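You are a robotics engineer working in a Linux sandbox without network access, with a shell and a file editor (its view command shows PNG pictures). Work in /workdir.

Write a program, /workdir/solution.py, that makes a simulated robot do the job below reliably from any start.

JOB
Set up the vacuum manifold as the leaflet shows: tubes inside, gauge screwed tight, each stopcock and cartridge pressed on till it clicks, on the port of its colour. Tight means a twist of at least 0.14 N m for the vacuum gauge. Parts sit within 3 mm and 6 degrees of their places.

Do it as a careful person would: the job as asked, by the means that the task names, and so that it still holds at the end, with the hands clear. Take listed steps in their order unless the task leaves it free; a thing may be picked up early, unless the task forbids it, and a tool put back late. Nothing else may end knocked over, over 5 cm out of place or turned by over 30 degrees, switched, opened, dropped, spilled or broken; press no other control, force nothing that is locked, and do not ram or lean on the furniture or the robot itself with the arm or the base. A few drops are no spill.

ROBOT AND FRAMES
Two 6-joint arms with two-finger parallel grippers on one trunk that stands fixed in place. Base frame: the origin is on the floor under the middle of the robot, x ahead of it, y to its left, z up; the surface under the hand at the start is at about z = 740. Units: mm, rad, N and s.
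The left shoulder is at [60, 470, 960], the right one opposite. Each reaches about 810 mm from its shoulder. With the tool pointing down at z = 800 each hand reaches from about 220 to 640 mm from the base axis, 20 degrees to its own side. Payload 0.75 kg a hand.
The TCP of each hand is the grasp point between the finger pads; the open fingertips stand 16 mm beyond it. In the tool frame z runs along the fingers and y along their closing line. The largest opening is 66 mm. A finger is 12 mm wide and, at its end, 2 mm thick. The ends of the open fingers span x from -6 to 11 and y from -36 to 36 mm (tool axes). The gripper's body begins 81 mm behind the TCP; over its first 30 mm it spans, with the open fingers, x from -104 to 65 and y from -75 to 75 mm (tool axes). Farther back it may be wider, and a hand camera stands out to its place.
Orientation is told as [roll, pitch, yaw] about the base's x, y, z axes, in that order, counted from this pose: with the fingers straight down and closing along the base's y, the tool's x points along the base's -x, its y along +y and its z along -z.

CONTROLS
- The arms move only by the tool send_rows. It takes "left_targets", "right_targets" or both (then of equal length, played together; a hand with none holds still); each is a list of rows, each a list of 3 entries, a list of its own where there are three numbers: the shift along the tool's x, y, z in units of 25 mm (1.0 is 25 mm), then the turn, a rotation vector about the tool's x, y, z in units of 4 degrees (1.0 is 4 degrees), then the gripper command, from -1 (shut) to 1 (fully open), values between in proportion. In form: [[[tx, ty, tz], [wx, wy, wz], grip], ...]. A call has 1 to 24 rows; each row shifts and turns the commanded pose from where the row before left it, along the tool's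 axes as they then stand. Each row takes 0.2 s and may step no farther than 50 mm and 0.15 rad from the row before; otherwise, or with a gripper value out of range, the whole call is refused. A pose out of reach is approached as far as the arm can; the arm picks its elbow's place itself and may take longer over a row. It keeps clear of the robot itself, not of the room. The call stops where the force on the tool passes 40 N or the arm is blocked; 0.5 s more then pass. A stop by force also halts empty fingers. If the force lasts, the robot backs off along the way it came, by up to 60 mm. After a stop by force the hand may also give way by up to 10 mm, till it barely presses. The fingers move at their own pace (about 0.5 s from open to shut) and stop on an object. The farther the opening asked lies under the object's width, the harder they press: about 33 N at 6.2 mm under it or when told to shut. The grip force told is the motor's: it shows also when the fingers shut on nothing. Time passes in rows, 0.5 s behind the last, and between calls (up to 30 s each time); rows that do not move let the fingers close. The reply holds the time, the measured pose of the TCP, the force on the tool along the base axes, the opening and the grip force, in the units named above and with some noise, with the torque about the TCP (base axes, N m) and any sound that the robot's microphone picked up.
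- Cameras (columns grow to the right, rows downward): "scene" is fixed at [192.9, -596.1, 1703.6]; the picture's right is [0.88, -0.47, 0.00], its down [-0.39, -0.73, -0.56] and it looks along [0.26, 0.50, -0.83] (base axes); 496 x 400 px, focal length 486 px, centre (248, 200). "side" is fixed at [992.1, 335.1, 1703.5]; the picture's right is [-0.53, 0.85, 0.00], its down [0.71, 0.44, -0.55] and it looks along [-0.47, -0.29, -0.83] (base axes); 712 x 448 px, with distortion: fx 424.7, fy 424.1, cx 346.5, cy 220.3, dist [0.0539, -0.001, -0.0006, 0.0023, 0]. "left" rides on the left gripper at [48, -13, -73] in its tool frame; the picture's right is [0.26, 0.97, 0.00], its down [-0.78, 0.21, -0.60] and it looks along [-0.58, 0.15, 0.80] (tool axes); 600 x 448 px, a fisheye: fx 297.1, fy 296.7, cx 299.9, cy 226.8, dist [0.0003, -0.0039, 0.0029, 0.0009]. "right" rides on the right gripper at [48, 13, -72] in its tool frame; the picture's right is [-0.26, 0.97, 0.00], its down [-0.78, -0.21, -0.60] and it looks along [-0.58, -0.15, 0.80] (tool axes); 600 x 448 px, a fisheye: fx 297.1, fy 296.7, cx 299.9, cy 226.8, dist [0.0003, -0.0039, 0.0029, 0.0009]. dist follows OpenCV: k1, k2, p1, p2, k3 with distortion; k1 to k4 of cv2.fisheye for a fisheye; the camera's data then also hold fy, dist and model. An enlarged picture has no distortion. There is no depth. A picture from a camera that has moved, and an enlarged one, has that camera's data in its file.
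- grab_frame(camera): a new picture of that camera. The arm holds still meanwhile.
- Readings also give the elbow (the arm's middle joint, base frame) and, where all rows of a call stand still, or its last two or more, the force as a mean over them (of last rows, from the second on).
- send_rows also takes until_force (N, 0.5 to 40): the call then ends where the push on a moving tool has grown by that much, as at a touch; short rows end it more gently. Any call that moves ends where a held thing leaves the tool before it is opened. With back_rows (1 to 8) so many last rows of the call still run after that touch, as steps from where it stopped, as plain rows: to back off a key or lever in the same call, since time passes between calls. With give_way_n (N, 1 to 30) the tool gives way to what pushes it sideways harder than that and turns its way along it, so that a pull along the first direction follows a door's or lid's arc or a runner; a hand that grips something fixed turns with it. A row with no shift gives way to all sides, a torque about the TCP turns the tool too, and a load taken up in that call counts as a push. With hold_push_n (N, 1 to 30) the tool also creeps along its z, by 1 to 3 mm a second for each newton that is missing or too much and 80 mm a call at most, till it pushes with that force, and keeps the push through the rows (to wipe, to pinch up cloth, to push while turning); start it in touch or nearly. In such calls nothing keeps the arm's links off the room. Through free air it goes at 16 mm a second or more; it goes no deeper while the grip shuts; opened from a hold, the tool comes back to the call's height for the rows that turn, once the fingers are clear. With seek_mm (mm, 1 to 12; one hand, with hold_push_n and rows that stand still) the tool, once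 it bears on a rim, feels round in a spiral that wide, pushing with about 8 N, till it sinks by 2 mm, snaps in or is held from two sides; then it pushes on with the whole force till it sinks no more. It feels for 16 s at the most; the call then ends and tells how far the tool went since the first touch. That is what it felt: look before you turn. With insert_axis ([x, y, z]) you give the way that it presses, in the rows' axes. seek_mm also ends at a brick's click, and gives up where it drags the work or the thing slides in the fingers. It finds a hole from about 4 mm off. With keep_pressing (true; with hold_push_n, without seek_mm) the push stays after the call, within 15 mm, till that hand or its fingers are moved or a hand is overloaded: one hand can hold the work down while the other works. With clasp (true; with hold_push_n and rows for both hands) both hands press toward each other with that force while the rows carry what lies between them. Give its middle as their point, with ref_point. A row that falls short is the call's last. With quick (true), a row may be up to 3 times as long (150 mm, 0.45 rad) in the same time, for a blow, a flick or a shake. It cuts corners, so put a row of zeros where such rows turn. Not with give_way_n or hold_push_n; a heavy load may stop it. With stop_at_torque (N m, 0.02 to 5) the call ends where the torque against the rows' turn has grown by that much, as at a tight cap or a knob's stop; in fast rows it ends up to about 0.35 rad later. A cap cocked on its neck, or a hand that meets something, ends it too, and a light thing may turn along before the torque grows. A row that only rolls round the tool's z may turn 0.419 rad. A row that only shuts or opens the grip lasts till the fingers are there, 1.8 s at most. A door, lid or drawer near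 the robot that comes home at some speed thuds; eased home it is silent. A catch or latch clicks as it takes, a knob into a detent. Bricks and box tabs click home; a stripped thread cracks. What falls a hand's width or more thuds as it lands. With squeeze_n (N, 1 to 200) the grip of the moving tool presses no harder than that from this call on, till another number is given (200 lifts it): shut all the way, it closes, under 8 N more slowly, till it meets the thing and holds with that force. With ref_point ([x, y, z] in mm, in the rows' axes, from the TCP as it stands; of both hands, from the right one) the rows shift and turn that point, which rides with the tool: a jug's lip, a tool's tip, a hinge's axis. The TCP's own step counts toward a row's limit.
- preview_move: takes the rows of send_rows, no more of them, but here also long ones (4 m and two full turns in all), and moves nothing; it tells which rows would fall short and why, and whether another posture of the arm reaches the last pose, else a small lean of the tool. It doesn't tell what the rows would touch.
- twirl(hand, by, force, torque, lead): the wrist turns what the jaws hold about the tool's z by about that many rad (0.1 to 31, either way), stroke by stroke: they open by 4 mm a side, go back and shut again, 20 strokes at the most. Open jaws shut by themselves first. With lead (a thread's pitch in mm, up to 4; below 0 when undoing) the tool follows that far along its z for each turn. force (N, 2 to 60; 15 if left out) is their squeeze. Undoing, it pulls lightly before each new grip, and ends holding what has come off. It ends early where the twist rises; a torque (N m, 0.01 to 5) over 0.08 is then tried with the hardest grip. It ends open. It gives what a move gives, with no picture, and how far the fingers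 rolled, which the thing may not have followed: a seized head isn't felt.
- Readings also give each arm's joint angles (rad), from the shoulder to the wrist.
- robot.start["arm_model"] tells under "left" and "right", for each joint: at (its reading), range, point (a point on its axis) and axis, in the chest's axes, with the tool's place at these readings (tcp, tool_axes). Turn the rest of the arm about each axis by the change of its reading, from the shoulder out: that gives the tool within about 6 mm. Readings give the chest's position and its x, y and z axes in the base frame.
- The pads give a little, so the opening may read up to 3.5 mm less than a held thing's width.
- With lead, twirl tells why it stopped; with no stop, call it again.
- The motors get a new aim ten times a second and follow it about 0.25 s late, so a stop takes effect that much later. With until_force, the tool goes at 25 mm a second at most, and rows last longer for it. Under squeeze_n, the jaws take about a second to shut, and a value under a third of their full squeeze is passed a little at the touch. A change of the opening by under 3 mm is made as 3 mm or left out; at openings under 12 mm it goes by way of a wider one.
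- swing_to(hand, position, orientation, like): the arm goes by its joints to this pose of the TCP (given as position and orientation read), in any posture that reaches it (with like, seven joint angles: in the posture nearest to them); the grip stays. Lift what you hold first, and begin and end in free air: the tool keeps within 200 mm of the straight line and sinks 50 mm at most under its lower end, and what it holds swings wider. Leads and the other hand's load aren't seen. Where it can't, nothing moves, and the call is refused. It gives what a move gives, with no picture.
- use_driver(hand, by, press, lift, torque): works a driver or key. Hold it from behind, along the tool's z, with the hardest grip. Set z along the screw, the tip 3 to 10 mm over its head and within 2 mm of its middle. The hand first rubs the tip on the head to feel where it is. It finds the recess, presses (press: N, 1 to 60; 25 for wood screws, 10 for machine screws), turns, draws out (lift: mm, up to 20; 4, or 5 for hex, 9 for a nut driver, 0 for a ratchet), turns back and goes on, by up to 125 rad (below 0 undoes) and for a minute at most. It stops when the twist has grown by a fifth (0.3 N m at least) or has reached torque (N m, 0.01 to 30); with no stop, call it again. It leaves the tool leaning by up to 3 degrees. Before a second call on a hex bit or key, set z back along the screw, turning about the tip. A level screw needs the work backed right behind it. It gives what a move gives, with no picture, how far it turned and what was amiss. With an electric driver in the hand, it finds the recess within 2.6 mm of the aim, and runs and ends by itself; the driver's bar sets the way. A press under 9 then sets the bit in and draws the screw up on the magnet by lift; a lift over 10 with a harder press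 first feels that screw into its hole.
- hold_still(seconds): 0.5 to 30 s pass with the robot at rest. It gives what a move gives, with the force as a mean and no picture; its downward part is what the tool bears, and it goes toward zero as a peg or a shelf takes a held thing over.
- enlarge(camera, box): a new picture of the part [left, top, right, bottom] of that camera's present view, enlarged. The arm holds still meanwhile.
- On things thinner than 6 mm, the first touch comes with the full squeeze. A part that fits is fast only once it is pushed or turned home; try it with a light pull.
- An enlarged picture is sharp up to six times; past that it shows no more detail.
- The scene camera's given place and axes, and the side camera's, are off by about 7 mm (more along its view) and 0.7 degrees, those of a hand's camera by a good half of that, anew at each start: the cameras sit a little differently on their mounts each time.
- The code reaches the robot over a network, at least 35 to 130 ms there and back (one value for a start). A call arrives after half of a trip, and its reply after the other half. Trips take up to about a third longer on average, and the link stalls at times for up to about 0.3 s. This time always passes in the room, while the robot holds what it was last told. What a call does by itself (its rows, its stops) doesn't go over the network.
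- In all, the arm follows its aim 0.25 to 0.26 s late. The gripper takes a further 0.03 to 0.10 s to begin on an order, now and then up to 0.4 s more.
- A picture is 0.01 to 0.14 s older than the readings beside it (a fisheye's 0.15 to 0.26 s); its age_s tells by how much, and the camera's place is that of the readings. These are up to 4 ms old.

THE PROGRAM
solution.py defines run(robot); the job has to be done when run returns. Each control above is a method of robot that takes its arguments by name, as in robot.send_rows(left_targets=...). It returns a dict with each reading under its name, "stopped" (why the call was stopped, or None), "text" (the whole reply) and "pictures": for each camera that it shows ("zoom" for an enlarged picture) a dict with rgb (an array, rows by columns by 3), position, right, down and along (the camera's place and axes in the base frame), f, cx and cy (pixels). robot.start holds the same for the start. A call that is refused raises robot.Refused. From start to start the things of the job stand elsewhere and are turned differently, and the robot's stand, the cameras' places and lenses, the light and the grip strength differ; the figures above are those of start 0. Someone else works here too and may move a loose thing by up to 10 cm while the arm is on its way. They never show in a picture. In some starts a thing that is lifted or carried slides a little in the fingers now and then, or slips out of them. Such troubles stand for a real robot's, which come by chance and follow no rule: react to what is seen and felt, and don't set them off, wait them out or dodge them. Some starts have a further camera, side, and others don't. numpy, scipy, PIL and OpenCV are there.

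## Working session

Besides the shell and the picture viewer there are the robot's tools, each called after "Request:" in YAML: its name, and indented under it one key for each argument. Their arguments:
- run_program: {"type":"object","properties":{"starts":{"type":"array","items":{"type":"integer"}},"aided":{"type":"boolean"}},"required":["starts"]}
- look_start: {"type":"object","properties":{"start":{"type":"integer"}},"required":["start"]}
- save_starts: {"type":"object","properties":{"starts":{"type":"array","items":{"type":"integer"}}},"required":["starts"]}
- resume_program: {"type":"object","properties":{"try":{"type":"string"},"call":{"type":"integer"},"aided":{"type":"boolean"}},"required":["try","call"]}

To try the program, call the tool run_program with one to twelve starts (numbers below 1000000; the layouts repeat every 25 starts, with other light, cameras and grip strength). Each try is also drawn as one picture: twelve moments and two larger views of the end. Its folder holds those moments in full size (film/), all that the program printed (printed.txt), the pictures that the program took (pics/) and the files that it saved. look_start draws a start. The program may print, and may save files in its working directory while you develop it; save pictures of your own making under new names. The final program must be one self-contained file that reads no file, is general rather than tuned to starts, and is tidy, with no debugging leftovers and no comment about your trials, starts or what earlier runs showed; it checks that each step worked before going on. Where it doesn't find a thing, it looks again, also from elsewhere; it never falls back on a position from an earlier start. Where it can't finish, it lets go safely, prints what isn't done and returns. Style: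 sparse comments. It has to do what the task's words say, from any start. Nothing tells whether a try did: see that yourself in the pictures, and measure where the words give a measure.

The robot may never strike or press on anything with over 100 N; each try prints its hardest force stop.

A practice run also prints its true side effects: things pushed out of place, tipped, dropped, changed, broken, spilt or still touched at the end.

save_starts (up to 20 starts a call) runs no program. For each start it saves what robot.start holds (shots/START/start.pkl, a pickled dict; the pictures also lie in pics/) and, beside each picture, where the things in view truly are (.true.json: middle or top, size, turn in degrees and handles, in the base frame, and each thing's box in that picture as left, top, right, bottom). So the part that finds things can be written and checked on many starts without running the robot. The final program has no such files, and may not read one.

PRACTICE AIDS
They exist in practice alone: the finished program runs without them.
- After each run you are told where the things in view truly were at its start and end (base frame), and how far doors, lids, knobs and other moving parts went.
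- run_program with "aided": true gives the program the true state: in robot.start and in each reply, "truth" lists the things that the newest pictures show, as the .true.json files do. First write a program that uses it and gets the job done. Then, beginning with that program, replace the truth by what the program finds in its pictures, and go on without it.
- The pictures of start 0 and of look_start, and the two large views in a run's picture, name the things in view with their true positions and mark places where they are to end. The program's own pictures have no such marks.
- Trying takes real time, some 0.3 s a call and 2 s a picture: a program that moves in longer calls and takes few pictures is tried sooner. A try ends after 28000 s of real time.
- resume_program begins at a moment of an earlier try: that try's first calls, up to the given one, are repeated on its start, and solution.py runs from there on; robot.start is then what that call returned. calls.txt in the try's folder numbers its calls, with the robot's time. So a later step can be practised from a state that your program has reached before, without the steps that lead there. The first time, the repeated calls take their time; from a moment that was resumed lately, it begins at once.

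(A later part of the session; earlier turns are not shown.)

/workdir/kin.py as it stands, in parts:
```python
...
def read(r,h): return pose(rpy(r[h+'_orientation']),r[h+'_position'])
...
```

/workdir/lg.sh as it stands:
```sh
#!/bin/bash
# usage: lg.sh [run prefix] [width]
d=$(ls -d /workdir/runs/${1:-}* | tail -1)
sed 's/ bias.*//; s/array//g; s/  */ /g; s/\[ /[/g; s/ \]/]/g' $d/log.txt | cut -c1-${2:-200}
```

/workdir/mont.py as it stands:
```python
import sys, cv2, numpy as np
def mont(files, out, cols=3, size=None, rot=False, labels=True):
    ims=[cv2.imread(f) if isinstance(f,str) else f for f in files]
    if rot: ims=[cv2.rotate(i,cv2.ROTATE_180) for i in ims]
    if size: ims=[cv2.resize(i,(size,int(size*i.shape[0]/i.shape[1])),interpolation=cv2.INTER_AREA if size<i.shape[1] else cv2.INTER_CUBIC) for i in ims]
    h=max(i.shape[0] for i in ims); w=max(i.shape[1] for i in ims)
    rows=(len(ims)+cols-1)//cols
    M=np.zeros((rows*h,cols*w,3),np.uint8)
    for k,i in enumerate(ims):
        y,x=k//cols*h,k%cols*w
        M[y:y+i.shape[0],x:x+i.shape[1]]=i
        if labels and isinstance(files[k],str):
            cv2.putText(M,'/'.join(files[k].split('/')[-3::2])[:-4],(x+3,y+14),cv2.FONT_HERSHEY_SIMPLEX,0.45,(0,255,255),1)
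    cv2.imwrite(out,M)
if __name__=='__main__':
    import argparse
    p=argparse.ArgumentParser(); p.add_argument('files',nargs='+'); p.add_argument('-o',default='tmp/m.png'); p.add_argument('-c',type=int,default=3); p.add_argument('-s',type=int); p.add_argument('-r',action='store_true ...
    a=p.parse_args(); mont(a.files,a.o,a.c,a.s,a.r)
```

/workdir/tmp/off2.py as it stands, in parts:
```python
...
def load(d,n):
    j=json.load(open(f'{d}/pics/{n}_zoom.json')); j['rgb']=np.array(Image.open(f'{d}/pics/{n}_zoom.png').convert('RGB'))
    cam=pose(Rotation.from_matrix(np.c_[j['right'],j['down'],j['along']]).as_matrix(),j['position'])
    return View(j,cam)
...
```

```bash
cd /workdir && rm -rf runs/01*/pics runs/02*/pics; ./lg.sh 030_start28 230 | grep -v travel | head -60; echo; ./lg.sh 030_start53 200 | grep -v travel | tail -75 | head -50
```

```text
[0] ===== prepare
[3] jaws [('left', 66.0, 66.1, 0.2, ([330.6, 422. , 983.1])), ('right', 66.0, 66.1, 0.1, ([330.9, -421.5, 984.4]))]
[5] lens left True 0.99 [49.9 -15.2 -80.5] [-31.2 -24.1 72.4] 0.1s
[7] hunt left tube carrier (([397.5, 335.4, 721.6]), -108.6, 'lean 4.3', '0.93 1.00') all 0.93/1.00 0.45/0.99 0.66/1.00 0.51/0.98 0.38/1.00 0.41/1.00 0.41/0.99 0.35/1.00 0.7s
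[7] hunt left lid None all 0.24/0.71 0.46/0.77 0.41/0.65 0.22/0.84 0.32/0.64 0.45/0.90 0.40/0.74 0.24/0.75 0.6s
[7] hunt left tank None all 0.52/0.73 0.48/0.70 0.31/0.54 0.48/0.71 0.31/0.71 0.28/0.93 0.28/0.59 0.29/0.89 0.4s
[9] measure left tube carrier (([400.9, 358.4, 739.5]), -109.5, 'lean 0.2') sc 0.94 sh 0.98 n 520 d [-2.4 4.9 0.4] [0.9 0.1 0.5] 0.2s
[11] hunt left lid (([627.6, 374.6, 742.5]), -92.3, 'lean 0.3', '0.89 0.86') all 0.89/0.86 0.66/0.85 0.53/0.94 0.41/0.90 0.46/0.86 0.40/0.90 0.36/0.79 0.47/0.83 0.65/0.83 0.66/0.85 0.8s
[11] hunt left tank None all 0.23/0.62 0.33/0.57 0.31/0.66 0.33/0.66 0.33/0.73 0.31/0.76 0.34/0.52 0.27/0.64 0.6s
[13] measure left lid (([627.7, 377.9, 740.4]), -91.5, 'lean 0.1') sc 0.94 sh 0.94 n 626 d [-1.7 -0.1 -0.4] [0.1 -0.2 0.1] 0.1s
[15] hunt left tank (([527.4, 40.6, 740.2]), -71.6, 'lean 0.4', '0.95 0.60') all 0.95/0.60 0.28/0.98 0.36/0.92 0.60/0.71 0.59/0.61 0.33/0.97 0.34/0.97 0.67/0.67 0.5s
[17] measure left tank (([529.2, 43. , 741.2]), -70.3, 'lean 0.2') sc 0.96 sh 0.84 n 475 d [-0.7 1.5 2.] [0.4 0.2 0.4] 0.1s
[19] measure left tank (([529. , 43.2, 740.9]), -70.1, 'lean 0.2') sc 0.97 sh 0.83 n 472 d [-0. 0.7 0.7] [0.3 0. 0.1] 0.1s
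[22] lens right True 1.00 [48. 11.3 -74.4] [-25.7 -33.2 101.1] 0.1s
[24] SLOT switch 0.70 -> 0.78
[24] SLOT switch 0.69 -> 0.83
[24] SLOT switch 0.72 -> 0.78
[24] hunt right stopcock rack None all 0.81/0.86 0.69/0.72 0.70/0.80 0.64/0.89 0.72/0.66 0.62/0.97 0.45/0.82 0.68/0.56 0.64/0.71 0.57/0.97 0.66/0.89 0.78/0.65 0.65/0.57 0.83/0.86 0.72/0.80 0.78/0.51 2.1s
[24] hunt right cartridge rack (([548.7, -345. , 727.8]), -92.3, 'lean 3.8', '0.92 0.98') all 0.92/0.98 0.47/0.98 0.72/1.00 0.88/0.80 0.41/1.00 0.65/0.89 0.50/0.85 0.35/1.00 1.3s
[24] hunt right tube rack (([346.6, -263.2, 725.8]), -61.3, 'lean 2.0', '0.69 0.86') all 0.65/0.97 0.57/1.00 0.69/0.86 0.33/0.31 0.67/0.67 0.24/0.86 0.32/0.97 0.38/0.49 0.69/0.67 0.64/0.97 1.5s
[26] measure right cartridge rack (([577.8, -347. , 741.6]), -89.1, 'lean 0.2') sc 0.95 sh 0.83 n 631 d [-10.7 7.4 4.3] [0.4 1.4 0.8] 0.6s
[28] measure right tube rack FAIL sc 0.44 sh 0.90 n 226 d [12.3 -3. 1.6] [0.6 -0.5 -0.4] 1.2s
[29] hunt right tube rack (([354.2, -263. , 722.8]), -58.6, 'lean 3.7', '0.72 1.00') all 0.72/1.00 0.62/1.00 0.67/0.88 0.56/1.00 0.35/0.73 0.25/1.00 0.67/0.75 0.17/0.96 0.57/1.00 0.67/0.86 1.5s
[31] hunt right stopcock rack None all 0.62/0.79 0.74/0.75 0.70/0.80 0.63/0.80 0.59/0.75 0.22/0.90 0.59/0.69 0.17/1.00 0.67/0.77 0.69/0.63 0.65/0.80 0.66/0.67 2.2s
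[33] hunt right stopcock rack None all 0.21/1.00 0.18/0.99 0.38/0.80 0.11/1.00 0.21/0.89 0.29/0.92 0.35/0.82 0.26/0.92 1.7s
[35] hunt right stopcock rack None all 0.30/0.97 0.18/0.92 0.30/0.94 0.21/1.00 0.33/0.96 0.18/0.97 0.18/0.55 0.21/1.00 1.6s
[37] hunt right stopcock rack None all 0.33/0.74 0.20/0.83 0.39/1.00 0.49/0.72 0.35/1.00 0.48/0.85 0.46/0.86 0.56/0.69 1.6s
[39] hunt right stopcock rack None all 0.25/0.89 0.14/0.92 0.14/1.00 0.28/0.89 0.23/0.74 0.14/1.00 0.16/0.97 0.33/0.92 1.5s
[41] hunt right stopcock rack None all 0.20/1.00 0.29/0.94 0.23/1.00 0.20/0.83 0.23/1.00 0.15/0.80 0.26/0.93 0.17/0.95 1.6s
[43] hunt right stopcock rack None all 0.70/0.57 0.43/0.61 0.18/0.98 0.38/0.80 0.15/1.00 0.55/0.70 0.19/1.00 0.52/0.71 0.42/0.58 0.34/0.63 1.9s
[45] hunt right stopcock rack None all 0.14/0.97 0.16/0.79 0.20/0.77 0.21/0.61 0.12/1.00 0.17/1.00 0.13/1.00 0.23/1.00 1.6s
[47] measure right tank (([527. , 37.7, 740.4]), -71.1, 'lean 0.4') sc 0.86 sh 0.79 n 376 d [26.3 2.8 -0.9] [0.1 -1.3 -1.8] 0.5s
[48] RETRY Failed('the stopcock rack is not found')
[48] checkpoint retry48
[52] TRUTH [('manifold tank', [525.0, 33.0, 793.0], 0), ('tube carrier', [401.0, 353.0, 786.0], 0), ('manifold lid', [626.0, 368.0, 763.0], 0), ('collection tube[674.0, -257.0, 787.0]', [674.0, -257.0, 787.0], 0), ('collection tub
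[53] slide left [330.5 420.2 990.2] miss [0. 0. 0.1] 0.0 deg gap 66.1 str 354 q5 1.28
[54] slide right [331. -422.4 990.8] miss [-0.1 -0.3 0.1] 0.1 deg gap 66.1 str 357 q5 1.33
[57] jaws [('left', 66.0, 66.1, 0.1, ([325.5, 431.4, 988.])), ('right', 66.0, 66.1, 0.0, ([336.7, -420.4, 990.8]))]
[59] lens left True 0.99 [50. -15.4 -80.7] [-31.3 -24.1 72.3] 0.1s
[61] measure left tank (([526.8, 37.8, 740.9]), -70.7, 'lean 0.2') sc 0.96 sh 0.83 n 485 d [0.4 0.6 0.4] [0.3 -0. 0.] 0.1s
[64] lens right True 0.99 [47.9 11.2 -74.4] [-25.7 -33.2 101.1] 0.1s
[66] hunt right stopcock rack None all 0.86/0.39 0.56/0.39 0.41/0.61 0.33/0.64 0.31/0.71 0.23/0.80 0.22/0.79 0.43/0.74 1.6s
[68] hunt right stopcock rack None all 0.68/0.77 0.70/0.77 0.66/0.77 0.69/0.68 0.73/0.75 0.10/1.00 0.13/0.97 0.26/0.93 0.67/0.77 0.72/0.60 0.68/0.76 0.65/0.68 0.68/0.68 0.69/0.78 0.58/0.54 0.67/0.77 2.7s
[70] hunt right stopcock rack None all 0.66/0.46 0.21/1.00 0.24/1.00 0.22/0.89 0.27/0.82 0.21/1.00 0.22/0.91 0.22/1.00 1.7s
[72] hunt right stopcock rack None all 0.22/0.98 0.21/0.99 0.19/0.80 0.15/0.92 0.24/0.54 0.14/1.00 0.59/0.22 0.27/1.00 1.7s
[74] hunt right stopcock rack None all 0.47/0.77 0.33/0.72 0.43/1.00 0.45/0.85 0.53/0.58 0.62/0.50 0.28/0.66 0.17/0.97 1.5s
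[76] hunt right stopcock rack None all 0.25/0.91 0.13/0.92 0.14/1.00 0.14/1.00 0.12/0.84 0.15/1.00 0.31/0.95 0.24/0.83 1.5s
[78] hunt right stopcock rack None all 0.24/1.00 0.22/1.00 0.25/0.93 0.20/0.82 0.21/0.89 0.32/0.94 0.19/1.00 0.23/1.00 1.7s
[80] hunt right stopcock rack None all 0.64/0.64 0.15/1.00 0.35/0.58 0.16/1.00 0.17/0.99 0.45/0.75 0.28/0.95 0.19/0.95 1.7s
[82] hunt right stopcock rack None all 0.19/0.82 0.15/1.00 0.15/1.00 0.13/0.95 0.18/0.84 0.11/1.00 0.11/1.00 0.14/1.00 1.7s
[84] measure right tank (([526.4, 38.2, 741.6]), -71.2, 'lean 0.3') sc 0.81 sh 0.79 n 358 d [-0.4 1. 1.5] [0.1 -0.3 -0.5] 0.6s
[85] RETRY Failed('the stopcock rack is not found')
[85] checkpoint retry85
[89] TRUTH [('manifold tank', [525.0, 33.0, 793.0], 0), ('tube carrier', [401.0, 353.0, 786.0], 0), ('manifold lid', [626.0, 368.0, 763.0], 0), ('collection tube[674.0, -257.0, 787.0]', [674.0, -257.0, 787.0], 0), ('collection tub
[90] slide left [329.6 423.4 993.] miss [0. -0.1 0.1] 0.0 deg gap 66.1 str 355 q5 1.29
[91] slide right [330.1 -423.4 992.7] miss [0.2 -0.6 0.1] 0.1 deg gap 66.1 str 358 q5 1.34
[94] jaws [('left', 66.0, 66.1, 0.1, ([326.7, 431. , 989.1])), ('right', 66.0, 66.1, 0.0, ([335.6, -420.7, 990.4]))]
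[96] lens left True 0.97 [50. -15.5 -80.6] [-31.4 -24. 72.3] 0.1s
[98] measure left tank (([525.7, 38. , 740.7]), -70.7, 'lean 0.1') sc 0.97 sh 0.84 n 480 d [-0.2 -0. -0.1] [0.2 0. 0.1] 0.1s
[101] lens right True 0.99 [47.9 11.2 -74.5] [-25.7 -33.1 101.1] 0.1s

[557] slide right [566.8 -296.7 845.6] miss [-0.8 0. -1.2] 0.2 deg gap 15.7 str 463 q5 0.65
[558] inspect cartridge True sc 0.97 sh 0.76 n 118 pinch [-0.2 -0. 11.1] tip d [-0.1 -0.3 -0.] rot [0.2 -0.3 -0.1] lean 0.3 gap 15.7 0.1s
[558] took ('cartridge', 1) 0.7s
[561] inspect cartridge True sc 0.98 sh 0.76 n 119 pinch [-0.2 0. 11.1] tip d [0. 0.1 0.] rot [-0.1 0. 0.] lean 0.1 gap 15.7 0.1s
[562] measure right lid (([350.1, 18.8, 831.4]), -69.8, 'lean 0.1') sc 0.90 sh 0.53 n 526 d [-1.4 -0.7 0.1] [-0.1 -0.1 0.1] 1.5s
[563] slide right [348.2 -28.1 974.5] miss [-0.3 0.1 -0.8] 0.3 deg gap 15.7 str 490 q5 0.96
[564] inspect cartridge True sc 0.98 sh 0.77 n 121 pinch [-0.2 0. 11.1] tip d [-0. 0. -0.] rot [-0. -0. 0.] lean 0.2 gap 15.7 0.1s
[565] measure right lid (([350.3, 18.9, 831.4]), -69.9, 'lean 0.1') sc 0.86 sh 0.46 n 446 d [-1.3 -0.5 0.1] [-0.1 -0.1 -0.1] 1.2s
[566] lower to 5.0 push 0 got [-0.5 0.7 7.3] [0.2 0.1 0.1] F [4.5 4.3 3.7] gap 15.7
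[567] lower to 0 push 2.5 got [-0.1 2.3 4.9] [0.6 0. 0.1] F [0.3 -0.8 4.5] gap 15.7
[568] >> send_rows None | heard: snap
[568] press True h -0.4 [-0.3 -1.5 -0.9]
[569] jaws [('right', 0.0, 15.7, 30.8, ([348.3, -28.3, 960.3]))]
[570] jaws [('right', 34, 33.6, 0.1, ([347.8, -28.7, 960.2]))]
[571] checkpoint put_cartridge4
[571] ===== check
[573] measure right lid (([349.5, 18.9, 830.8]), -69.8, 'lean 0.1') sc 0.83 sh 0.78 n 744 d [-1.3 -1.1 -0.5] [-0. -0.1 0.] 1.9s
[575] measure right lid (([348.6, 19.6, 831.4]), -69.7, 'lean 0.2') sc 0.84 sh 0.87 n 895 d [-2. -1.3 0.] [0.1 -0.1 0.1] 2.3s
[577] measure right lid (([347.2, 20.3, 831.2]), -69.6, 'lean 0.1') sc 0.85 sh 0.86 n 842 d [-1.6 -1.1 -0.2] [-0. -0. 0.1] 2.2s
[577] colours [3.4 44.1 108.6 -129.1 -82.] [46.4 87.4 34.7 48. 42.1]
[577] RETRY Failed('the manifold does not look as it should')
[577] checkpoint retry577
[581] TRUTH [('manifold tank', [350.0, 17.0, 793.0], 0), ('tube carrier', [349.0, 17.0, 794.0], 0), ('manifold lid', [349.0, 17.0, 855.0], 0), ('collection tube[348.0, -25.0, 794.0]', [348.0, -25.0, 7
[582] slide left [329.2 425.4 992.8] miss [-0.1 1.5 0.] 0.2 deg gap 65.8 str 358 q5 1.29
[583] slide right [315.5 -52.7 1088.] miss [-0.3 -0.6 -0.3] 0.3 deg gap 65.8 str 554 q5 1.60
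[585] measure right lid (([347.8, 20.1, 831.1]), -69.6, 'lean 0.1') sc 0.83 sh 0.79 n 765 d [-1.2 -0.5 -0.3] [0.1 -0.1 0.] 2.2s
[587] measure right lid (([347. , 20.2, 831.]), -69.5, 'lean 0.1') sc 0.85 sh 0.87 n 930 d [-1.6 -1.1 -0.5] [0. -0.1 0.1] 2.2s
[589] measure right lid (([347.3, 20.5, 831.5]), -69.5, 'lean 0.0') sc 0.86 sh 0.86 n 862 d [-1.6 -0.7 -0.] [-0. -0. 0.1] 2.3s
[589] colours [3.1 45. 106.5 -127.9 -81.4] [45.5 91.3 35. 48. 41.]
[589] RETRY Failed('the manifold does not look as it should')
[589] checkpoint retry589
[593] TRUTH [('manifold tank', [350.0, 17.0, 793.0], 0), ('tube carrier', [349.0, 17.0, 794.0], 0), ('manifold lid', [349.0, 17.0, 855.0], 0), ('collection tube[301.0, 105.0, 794.0]', [301.0, 105.0, 7
[594] slide left [330.1 427.3 994.7] miss [0.4 1.1 1.2] 0.1 deg gap 65.8 str 359 q5 1.30
[595] slide right [314.7 -52.3 1088.] miss [-0.2 -0.2 -0.5] 0.1 deg gap 65.8 str 555 q5 1.60
[597] measure right lid (([347.4, 19.7, 831.2]), -69.6, 'lean 0.1') sc 0.82 sh 0.78 n 724 d [-0.8 -1. -0.3] [-0. -0.1 -0.] 2.2s
[599] measure right lid (([346.8, 19.9, 830.9]), -69.6, 'lean 0.1') sc 0.86 sh 0.88 n 938 d [-1. -1.1 -0.6] [0. -0.1 0.] 2.3s
[599] colours [4.1 45.4 105.8 -129.7 -83.1] [34.5 44.5 19.9 32.5 26.9]
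[599] Traceback (most recent call last):
 File "/workdir/dev.py", line 117, in steps
 log('=====',n); p=n.split(':'); job.attempt(getattr(job,p[0]),*map(int,p[1:])); checkpoint(job,n.replace(':',''))
 ~~~~~~~~~~~^^^^^^^^^^^^^^^^^^^^^^^^^^^^^^^^^^^
 File "/workdir/core.py", line 1629, in attempt
 return step(*arguments)
 File "/workdir/core.py", line 1603, in check
 raise Failed('the manifold does not look as it should')
core.Failed: the manifold does not look as it should

[599] RETRY Failed('the manifold does not look as it should')
[599] checkpoint retry599
[603] TRUTH [('manifold tank', [350.0, 17.0, 793.0], 0), ('tube carrier', [349.0, 17.0, 794.0], 0), ('manifold lid', [349.0, 17.0, 855.0], 0), ('collection tube[338.0, 8.0, 794.0]', [338.0, 8.0, 794.0
```

```bash
cd /workdir && grep -h -E "colours|match" runs/030_start53/log.txt | cut -c1-200 | head -8; echo; for d in runs/029_* runs/030_*; do echo $d $(grep -h -m1 "colours" $d/log.txt | cut -c1-100); done; ls runs/030_start28/ov | head -20
```

```text
[255] colours [   2.7   68.8  124.6 -133.5  -85.8] [42.1 34.2 30.  41.6 33.3]
[317] colours [ 117.9 -130.1    2.1  -87.1   45.3] [13.9 29.4 46.1 36.  91.7]
[317] match [('stopcock', 2), ('stopcock', 4), ('stopcock', 0), ('stopcock', 1), ('stopcock', 3)] [   2.7   68.8  124.6 -133.5  -85.8] [   2.1   45.3  117.9 -130.1  -87.1]
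[452] colours [  45.2  -90.5 -131.3   -0.6  124. ] [36.9 15.3 24.1 31.6 19.8]
[452] match [('cartridge', 3), ('cartridge', 0), ('cartridge', 4), ('cartridge', 2), ('cartridge', 1)] [   2.7   68.8  124.6 -133.5  -85.8] [  -0.6   45.2  124.  -131.3  -90.5]
[577] colours [   3.4   44.1  108.6 -129.1  -82. ] [46.4 87.4 34.7 48.  42.1]
[589] colours [   3.1   45.   106.5 -127.9  -81.4] [45.5 91.3 35.  48.  41. ]
[599] colours [   4.1   45.4  105.8 -129.7  -83.1] [34.5 44.5 19.9 32.5 26.9]

runs/029_start2
runs/029_start25
runs/029_start26
runs/029_start27
runs/029_start28
runs/029_start29
runs/029_start30
runs/029_start31
runs/029_start32
runs/029_start33
runs/029_start34
runs/029_start6
runs/030_start28
runs/030_start34 [273] colours [ 2.5 62.2 123.7 -133.5 -86.2] [45.1 34.3 29.3 40.6 31.9]
runs/030_start35 [277] colours [ 2.1 54.8 124. -132.1 -85.6] [53.9 35.8 23.6 32.5 32. ]
runs/030_start36 [255] colours [ 1.8 58.8 123.5 -131.6 -86.8] [48. 29.6 23. 32.4 32.5]
runs/030_start37 [247] colours [ 2.7 65.9 123.7 -133. -86.5] [41.2 32.7 28.5 39.4 31.4]
runs/030_start50 [287] colours [ 2.1 53.8 124.8 -133.8 -86.4] [58. 46.5 33.7 44.3 31.9]
runs/030_start51 [254] colours [ 1.9 52.2 124.7 -134. -86.2] [46.8 42.4 27.9 42.7 33.1]
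runs/030_start52 [285] colours [ 2.7 63.5 124.7 -133.6 -85.7] [48.2 43.5 30.5 38.3 30.6]
runs/030_start53 [255] colours [ 2.7 68.8 124.6 -133.5 -85.8] [42.1 34.2 30. 41.6 33.3]
runs/030_start54 [254] colours [ 2.1 54.7 124.3 -133.7 -85.8] [45.3 36. 28.3 42.1 32.8]
005_lens.jpg
007_hunt_lid.jpg
007_hunt_tank.jpg
007_hunt_tube_carrier.jpg
009_tube_carrier.jpg
011_hunt_lid.jpg
011_hunt_tank.jpg
013_lid.jpg
015_hunt_tank.jpg
017_tank.jpg
019_tank.jpg
022_lens.jpg
024_hunt_cartridge_rack.jpg
024_hunt_stopcock_rack.jpg
024_hunt_tube_rack.jpg
026_cartridge_rack.jpg
028_tube_rack.jpg
029_hunt_tube_rack.jpg
031_hunt_stopcock_rack.jpg
033_hunt_stopcock_rack.jpg
```

```bash
cd /workdir && python3 mont.py runs/030_start28/ov/024_hunt_stopcock_rack.jpg runs/030_start28/ov/024_hunt_tube_rack.jpg runs/030_start28/ov/029_hunt_tube_rack.jpg runs/030_start28/ov/031_hunt_stopcock_rack.jpg -o tmp/a.png -c 2 -s 600
```

```text
(no output)
```

View /workdir/tmp/a.png

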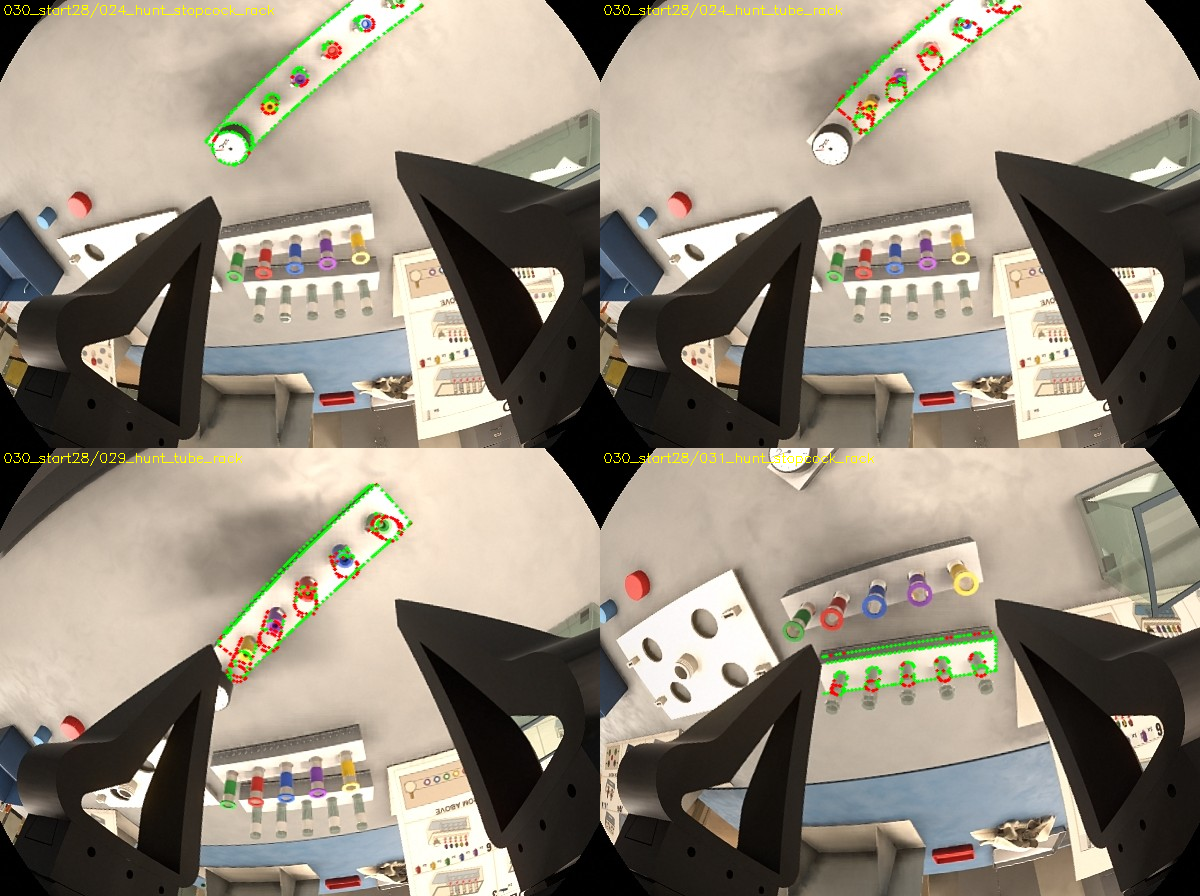

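```bash
cd /workdir && for r in 030_start35 030_start52; do ./lg.sh $r 210 | awk '/===== put_gauge/{f=1} f' | head -22 | grep -v "^ "; echo; done; python3 - <<'E'
import glob,re,numpy as np
for d in sorted(glob.glob('/workdir/runs/02[3-9]*')+glob.glob('/workdir/runs/03*')):
    try: L=open(d+'/log.txt').read().split('\n')
    except: continue
    prev=''
    for l in L:
        l=re.sub(' +',' ',l.replace('array','').replace('[ ','[')).rstrip()
        if ' inspect ' in l:
            v=[np.array(x.split(),float) for x in re.findall(r'\[([-0-9. ]+)\]',l)[1:]]
            if np.linalg.norm(v[1])>3.5 or np.linalg.norm(v[2])>5: print(d[14:],l[:150])
E
```

```text
[275] ===== put_gauge
[276] travel right [277.2 -13.5 1027.1] miss [1.2 -1.1 -2.] 0.5 deg gap 65.9 str 573 q5 1.78
[277] measure right lid (([311.3, 11. , 831.2]), -89.6, 'lean 0.2') sc 0.97 sh 0.88 n 597 d [0.2 0.5 -1.4] [-0.2 0. -0.3] 0.2s
[277] colours [2.1 54.8 124. -132.1 -85.6] [53.9 35.8 23.6 32.5 32.]
[278] travel right [398.1 -386.5 822.] miss [0.2 1. -1.6] 0.5 deg gap 65.9 str 355 q5 0.84
[279] measure right stopcock rack (([389.1, -249.4, 739.6]), -86.2, 'lean 0.3') sc 0.92 sh 0.49 n 240 d [-0.3 -0. -0.1] [-0.2 0.3 0.1] 0.2s
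[280] slide right [398.4 -386.3 817.3] miss [0.5 0. 0.2] 0.3 deg gap 56.0 str 355 q5 0.83
[281] slide right [398.4 -386.3 789.9] miss [-0.5 -0.2 -0.4] 0.3 deg gap 56.0 str 352 q5 0.74
[282] measure right stopcock rack (([389.2, -249.2, 739.4]), -86.2, 'lean 0.2') sc 0.94 sh 0.40 n 249 d [-0.5 0.1 -0.3] [-0.2 0.1 0.] 0.2s
[283] jaws [('right', 0.0, 38.2, 33.2, ([397.6, -386.6, 789.2]))]
[284] >> send_rows stopped in row 7 (right hand): the held thing left the tool; the commanded pose is now the measured one | stopped in row 7 (right hand): the held thing left the tool; the commanded pose is no
[284] RETRY Lost('the gauge has slipped out of the fingers')
[284] checkpoint retry284
[288] TRUTH [('manifold tank', [308.0, 9.0, 793.0], 0), ('tube carrier', [308.0, 8.0, 794.0], 0), ('manifold lid', [309.0, 8.0, 855.0], 0), ('collection tube[293.0, -32.0, 794.0]', [293.0, -32.0, 794.0], 0), ('
[289] Traceback (most recent call last):

[283] ===== put_gauge
[284] travel right [271.5 1.9 1017.2] miss [-1.3 -0.1 -0.1] 0.2 deg gap 66.0 str 552 q5 1.47
[285] measure right lid (([342.5, 21.9, 830.9]), -74.4, 'lean 0.2') sc 0.93 sh 0.95 n 599 d [-1. 1.8 -0.2] [-0.1 0.1 -0.2] 0.2s
[285] colours [2.7 63.5 124.7 -133.6 -85.7] [48.2 43.5 30.5 38.3 30.6]
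[286] travel right [417.1 -380.7 822.1] miss [-2.3 -0.2 -0.9] 0.2 deg gap 66.0 str 375 q5 0.79
[287] measure right stopcock rack (([392.5, -245.7, 739.5]), -79.7, 'lean 0.1') sc 0.92 sh 0.85 n 416 d [-0.3 -0.1 -0.2] [-0. 0.1 0.] 0.2s
[288] slide right [417.1 -380.6 817.7] miss [1. 0. -1.] 0.2 deg gap 55.9 str 375 q5 0.79
[289] slide right [417.1 -380.6 790.3] miss [-1.3 -0.4 1.] 0.2 deg gap 55.9 str 372 q5 0.71
[290] measure right stopcock rack (([392.6, -245.4, 739.6]), -79.6, 'lean 0.3') sc 0.95 sh 0.59 n 355 d [-0.5 0. 0.] [-0.3 0.2 0.1] 0.2s
[291] slide right [417.6 -380.3 790.1] miss [-0.9 -0.8 -0.5] 0.4 deg gap 55.9 str 373 q5 0.71
[292] slide right [417.6 -380.3 790.1] miss [-0.2 -0. 0.7] 0.3 deg gap 55.9 str 373 q5 0.72
[293] jaws [('right', 0.0, 38.6, 30.5, ([417.9, -380. , 791.]))]
[294] slide right [417.9 -380. 812.] miss [-0.7 0. -0.9] 0.5 deg gap 38.6 str 376 q5 0.78
[295] inspect gauge True sc 0.96 sh 0.91 n 117 pinch [0.2 0. 12.4] tip d [-0.4 -0.1 -0.5] rot [0.1 -0.4 0.] lean 0.3 gap 38.6 0.1s
[295] took ('gauge', 0) 0.7s
[296] >> send_rows stopped in row 6 (right hand): the held thing left the tool; the commanded pose is now the measured one | stopped in row 6 (right hand): the held thing left the tool; the commanded pose is no
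[296] RETRY Lost('the gauge has slipped out of the fingers')
[296] checkpoint retry296
[300] TRUTH [('manifold tank', [341.0, 24.0, 793.0], 0), ('tube carrier', [341.0, 24.0, 794.0], 0), ('manifold lid', [341.0, 25.0, 855.0], 0), ('collection tube[338.0, -18.0, 794.0]', [338.0, -18.0, 794.0], 0),
[301] Traceback (most recent call last):

023_start2 [332] inspect stopcock True sc 0.72 sh 0.67 n 49 pinch [0.3 -0.2 14. ] tip d [3.6 -0.1 1.7] rot [0.8 8. 1.4] lean 7.6 gap 12.5 0.2s
023_start2 [335] inspect stopcock True sc 0.84 sh 0.67 n 57 pinch [1.1 -0.1 13.3] tip d [-1.1 0.1 0.4] rot [0.2 -5. 0.4] lean 5.1 gap 12.5 0.2s
023_start3 [81] inspect tube carrier False sc 0.33 sh 0.35 n 61 pinch [-9.4 -0.1 0.1] tip d [-18.3 -0.9 -10.5] rot [0.5 -7.2 1. ] lean 7.5 gap 12.3 0.2s
023_start3 [95] inspect tube carrier False sc 0.31 sh 0.36 n 51 pinch [-9.2 -0.1 0.7] tip d [-16.5 -0.8 -9.9] rot [0.4 -5.7 -0.1] lean 5.6 gap 11.7 0.2s
023_start3 [108] inspect tube carrier False sc 0.27 sh 0.38 n 47 pinch [5.4 0.5 1.7] tip d [0.8 0.1 -8.7] rot [0.2 -3.5 -1.2] lean 3.4 gap 11.1 0.2s
025_start3 [74] inspect tube carrier True sc 0.69 sh 0.42 n 137 pinch [0.9 -0.5 6.8] tip d [2.9 0.5 -6.3] rot [-0.8 1.2 0.2] lean 1.1 gap 17.1 0.2s
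025_start3 [78] inspect tube carrier True sc 0.67 sh 0.41 n 156 pinch [-0.3 -0.6 12.4] tip d [-0.2 -1.1 5.2] rot [0.8 0.6 0.6] lean 1.1 gap 17.1 0.2s
025_start3 [84] inspect tube carrier True sc 0.83 sh 0.42 n 218 pinch [-0.1 0. 12.9] tip d [-6.5 0.7 1. ] rot [-0.1 -5. 0. ] lean 5.2 gap 16.9 0.0s
025_start3 [94] inspect tube carrier True sc 0.87 sh 0.44 n 227 pinch [-0.3 0.5 12.9] tip d [-6.6 -0.4 -0.9] rot [0.4 -4.9 0.9] lean 5.0 gap 16.9 0.2s
025_start3 [125] inspect tube carrier True sc 0.81 sh 0.46 n 222 pinch [-0.5 0.1 12.7] tip d [-8.3 0.3 -1.4] rot [-0.2 -6.5 2. ] lean 6.2 gap 16.9 0.2s
025_start6 [79] inspect tube carrier True sc 0.84 sh 0.47 n 239 pinch [-0.2 0.4 10.2] tip d [6. -0.4 -0.2] rot [0.3 4.7 -1. ] lean 4.3 gap 16.9 0.2s
026_start7 [252] inspect gauge True sc 0.97 sh 0.87 n 114 pinch [-0.9 0. 15.8] tip d [-0.1 0.1 5.4] rot [-0.2 0. 0. ] lean 0.2 gap 38.3 0.2s
026_start7 [474] inspect cartridge True sc 0.95 sh 0.69 n 107 pinch [1.1 -0. 7. ] tip d [-3.8 0.2 -0.2] rot [-0.3 -6.2 0.1] lean 6.4 gap 14.5 0.2s
026_start7 [499] inspect cartridge True sc 0.91 sh 0.74 n 108 pinch [5.2 0.1 11.2] tip d [-1.2 0.6 1.7] rot [-0.6 -6.2 0.2] lean 6.3 gap 15.1 0.3s
029_start2 [86] inspect tube carrier True sc 0.89 sh 0.52 n 284 pinch [1.4 0.5 17.1] tip d [-1.2 0.3 5.2] rot [-0.2 -1. -0.4] lean 1.5 gap 16.9 0.4s
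029_start2 [262] inspect lid True sc 0.85 sh 0.71 n 329 pinch [1. 0.1 15. ] tip d [0.9 -0. 3.9] rot [-0. 0.7 0.1] lean 0.4 gap 29.7 0.5s
029_start25 [72] inspect tube carrier True sc 0.71 sh 0.46 n 191 pinch [-0.2 0.1 15.2] tip d [-0.6 0.3 4.2] rot [-0.4 -0.5 -0.3] lean 0.8 gap 17.1 0.5s
029_start25 [83] inspect tube carrier True sc 0.81 sh 0.48 n 238 pinch [0.2 0.3 22.9] tip d [-2.5 -0.3 7.5] rot [0.4 -1.8 -1.2] lean 1.9 gap 17.1 0.5s
029_start26 [77] inspect tube carrier True sc 0.82 sh 0.48 n 240 pinch [-0.7 0.2 13.7] tip d [-5.4 -0.1 -0.5] rot [-0.1 -4.2 1.1] lean 4.7 gap 17.2 0.4s
029_start27 [97] inspect tube True sc 0.70 sh 0.80 n 103 pinch [0.5 -0.5 13.7] tip d [-4.9 -0.4 4.6] rot [0. -4.5 0. ] lean 4.1 gap 14.7 0.3s
029_start27 [100] inspect tube True sc 0.84 sh 0.84 n 128 pinch [1.3 0. 11.8] tip d [4.5 1.5 -4.7] rot [-0.7 3.9 0.5] lean 3.9 gap 14.7 0.3s
029_start31 [84] inspect tube carrier True sc 0.60 sh 0.45 n 140 pinch [1.5 0.5 1.2] tip d [3.5 -0.2 -9.2] rot [0.3 1.6 -0.5] lean 0.6 gap 17.3 0.5s
029_start31 [88] inspect tube carrier True sc 0.72 sh 0.47 n 179 pinch [0.2 -0.7 10.1] tip d [-2.2 -1.1 8.9] rot [-0.1 -0.6 0.2] lean 0.7 gap 17.3 0.4s
029_start6 [93] inspect tube carrier True sc 0.75 sh 0.47 n 192 pinch [0.8 -0.9 7.9] tip d [0.6 1.3 -3.4] rot [-1.9 -0.3 0.1] lean 2.5 gap 17.1 0.4s
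030_start37 [371] inspect stopcock True sc 0.76 sh 0.67 n 48 pinch [0.2 -0. 11. ] tip d [-0. 0.1 0.1] rot [-11.6 -0.1 -24.4] lean 0.1 gap 12.8 0.4s
030_start37 [453] inspect cartridge True sc 0.96 sh 0.75 n 114 pinch [2.6 0. 4.3] tip d [-8.3 0.4 -0.6] rot [-0.3 -13.1 0.1] lean 13.2 gap 14.1 0.2s
030_start50 [299] inspect gauge True sc 0.98 sh 0.93 n 122 pinch [-1.2 -0.1 20. ] tip d [-0.2 0.2 6.9] rot [-0.2 -0.2 -0. ] lean 0.3 gap 38.3 0.2s
030_start50 [576] inspect cartridge True sc 0.94 sh 0.74 n 113 pinch [3.6 -0.1 8.7] tip d [-1. 1.6 0.6] rot [-1.4 -5.5 0.5] lean 5.7 gap 14.5 0.2s
030_start52 [79] inspect tube carrier True sc 0.89 sh 0.44 n 214 pinch [0.2 0.3 9.6] tip d [-4. -0.5 -0.2] rot [0.4 -3.4 0.8] lean 3.9 gap 17.0 0.5s
```

```bash
cd /workdir && ls shots; ls shots/1 shots/1/pics; python3 - <<'E'
import glob,json
for d in sorted(glob.glob('shots/*'),key=lambda s:int(s.split('/')[1])):
    T={}
    for f in glob.glob(d+'/pics/*.true.json'):
        j=json.load(open(f)); j=j if isinstance(j,list) else j.get('things',j)
        for t in j: T[t['name']]=t
    print(d,[(n[:14],[int(v) for v in t['centre'][:2]],int(t['size'][2])) for n,t in T.items() if not any(k in n for k in('cartridge','stopcock','collection','manifold','carrier','gauge','tube rack'))])
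E
```

```text
0
1
10
11
12
2
3
4
5
6
7
8
9
shots/1:
pics
start.pkl

shots/1/pics:
000_left.json
000_left.png
000_left.true.json
000_right.json
000_right.png
000_right.true.json
000_scene.json
000_scene.png
000_scene.true.json
000_side.json
000_side.png
000_side.true.json
shots/0 []
shots/1 []
shots/2 []
shots/3 []
shots/4 []
shots/5 []
shots/6 []
shots/7 []
shots/8 []
shots/9 []
shots/10 []
shots/11 []
shots/12 []
```

```bash
cd /workdir && python3 mont.py $(for i in 0 1 2 3 4 5 6 7 8 9 10 11; do echo shots/$i/pics/000_scene.png; done) -o tmp/a.png -c 4 -s 496
```

```text
(no output)
```

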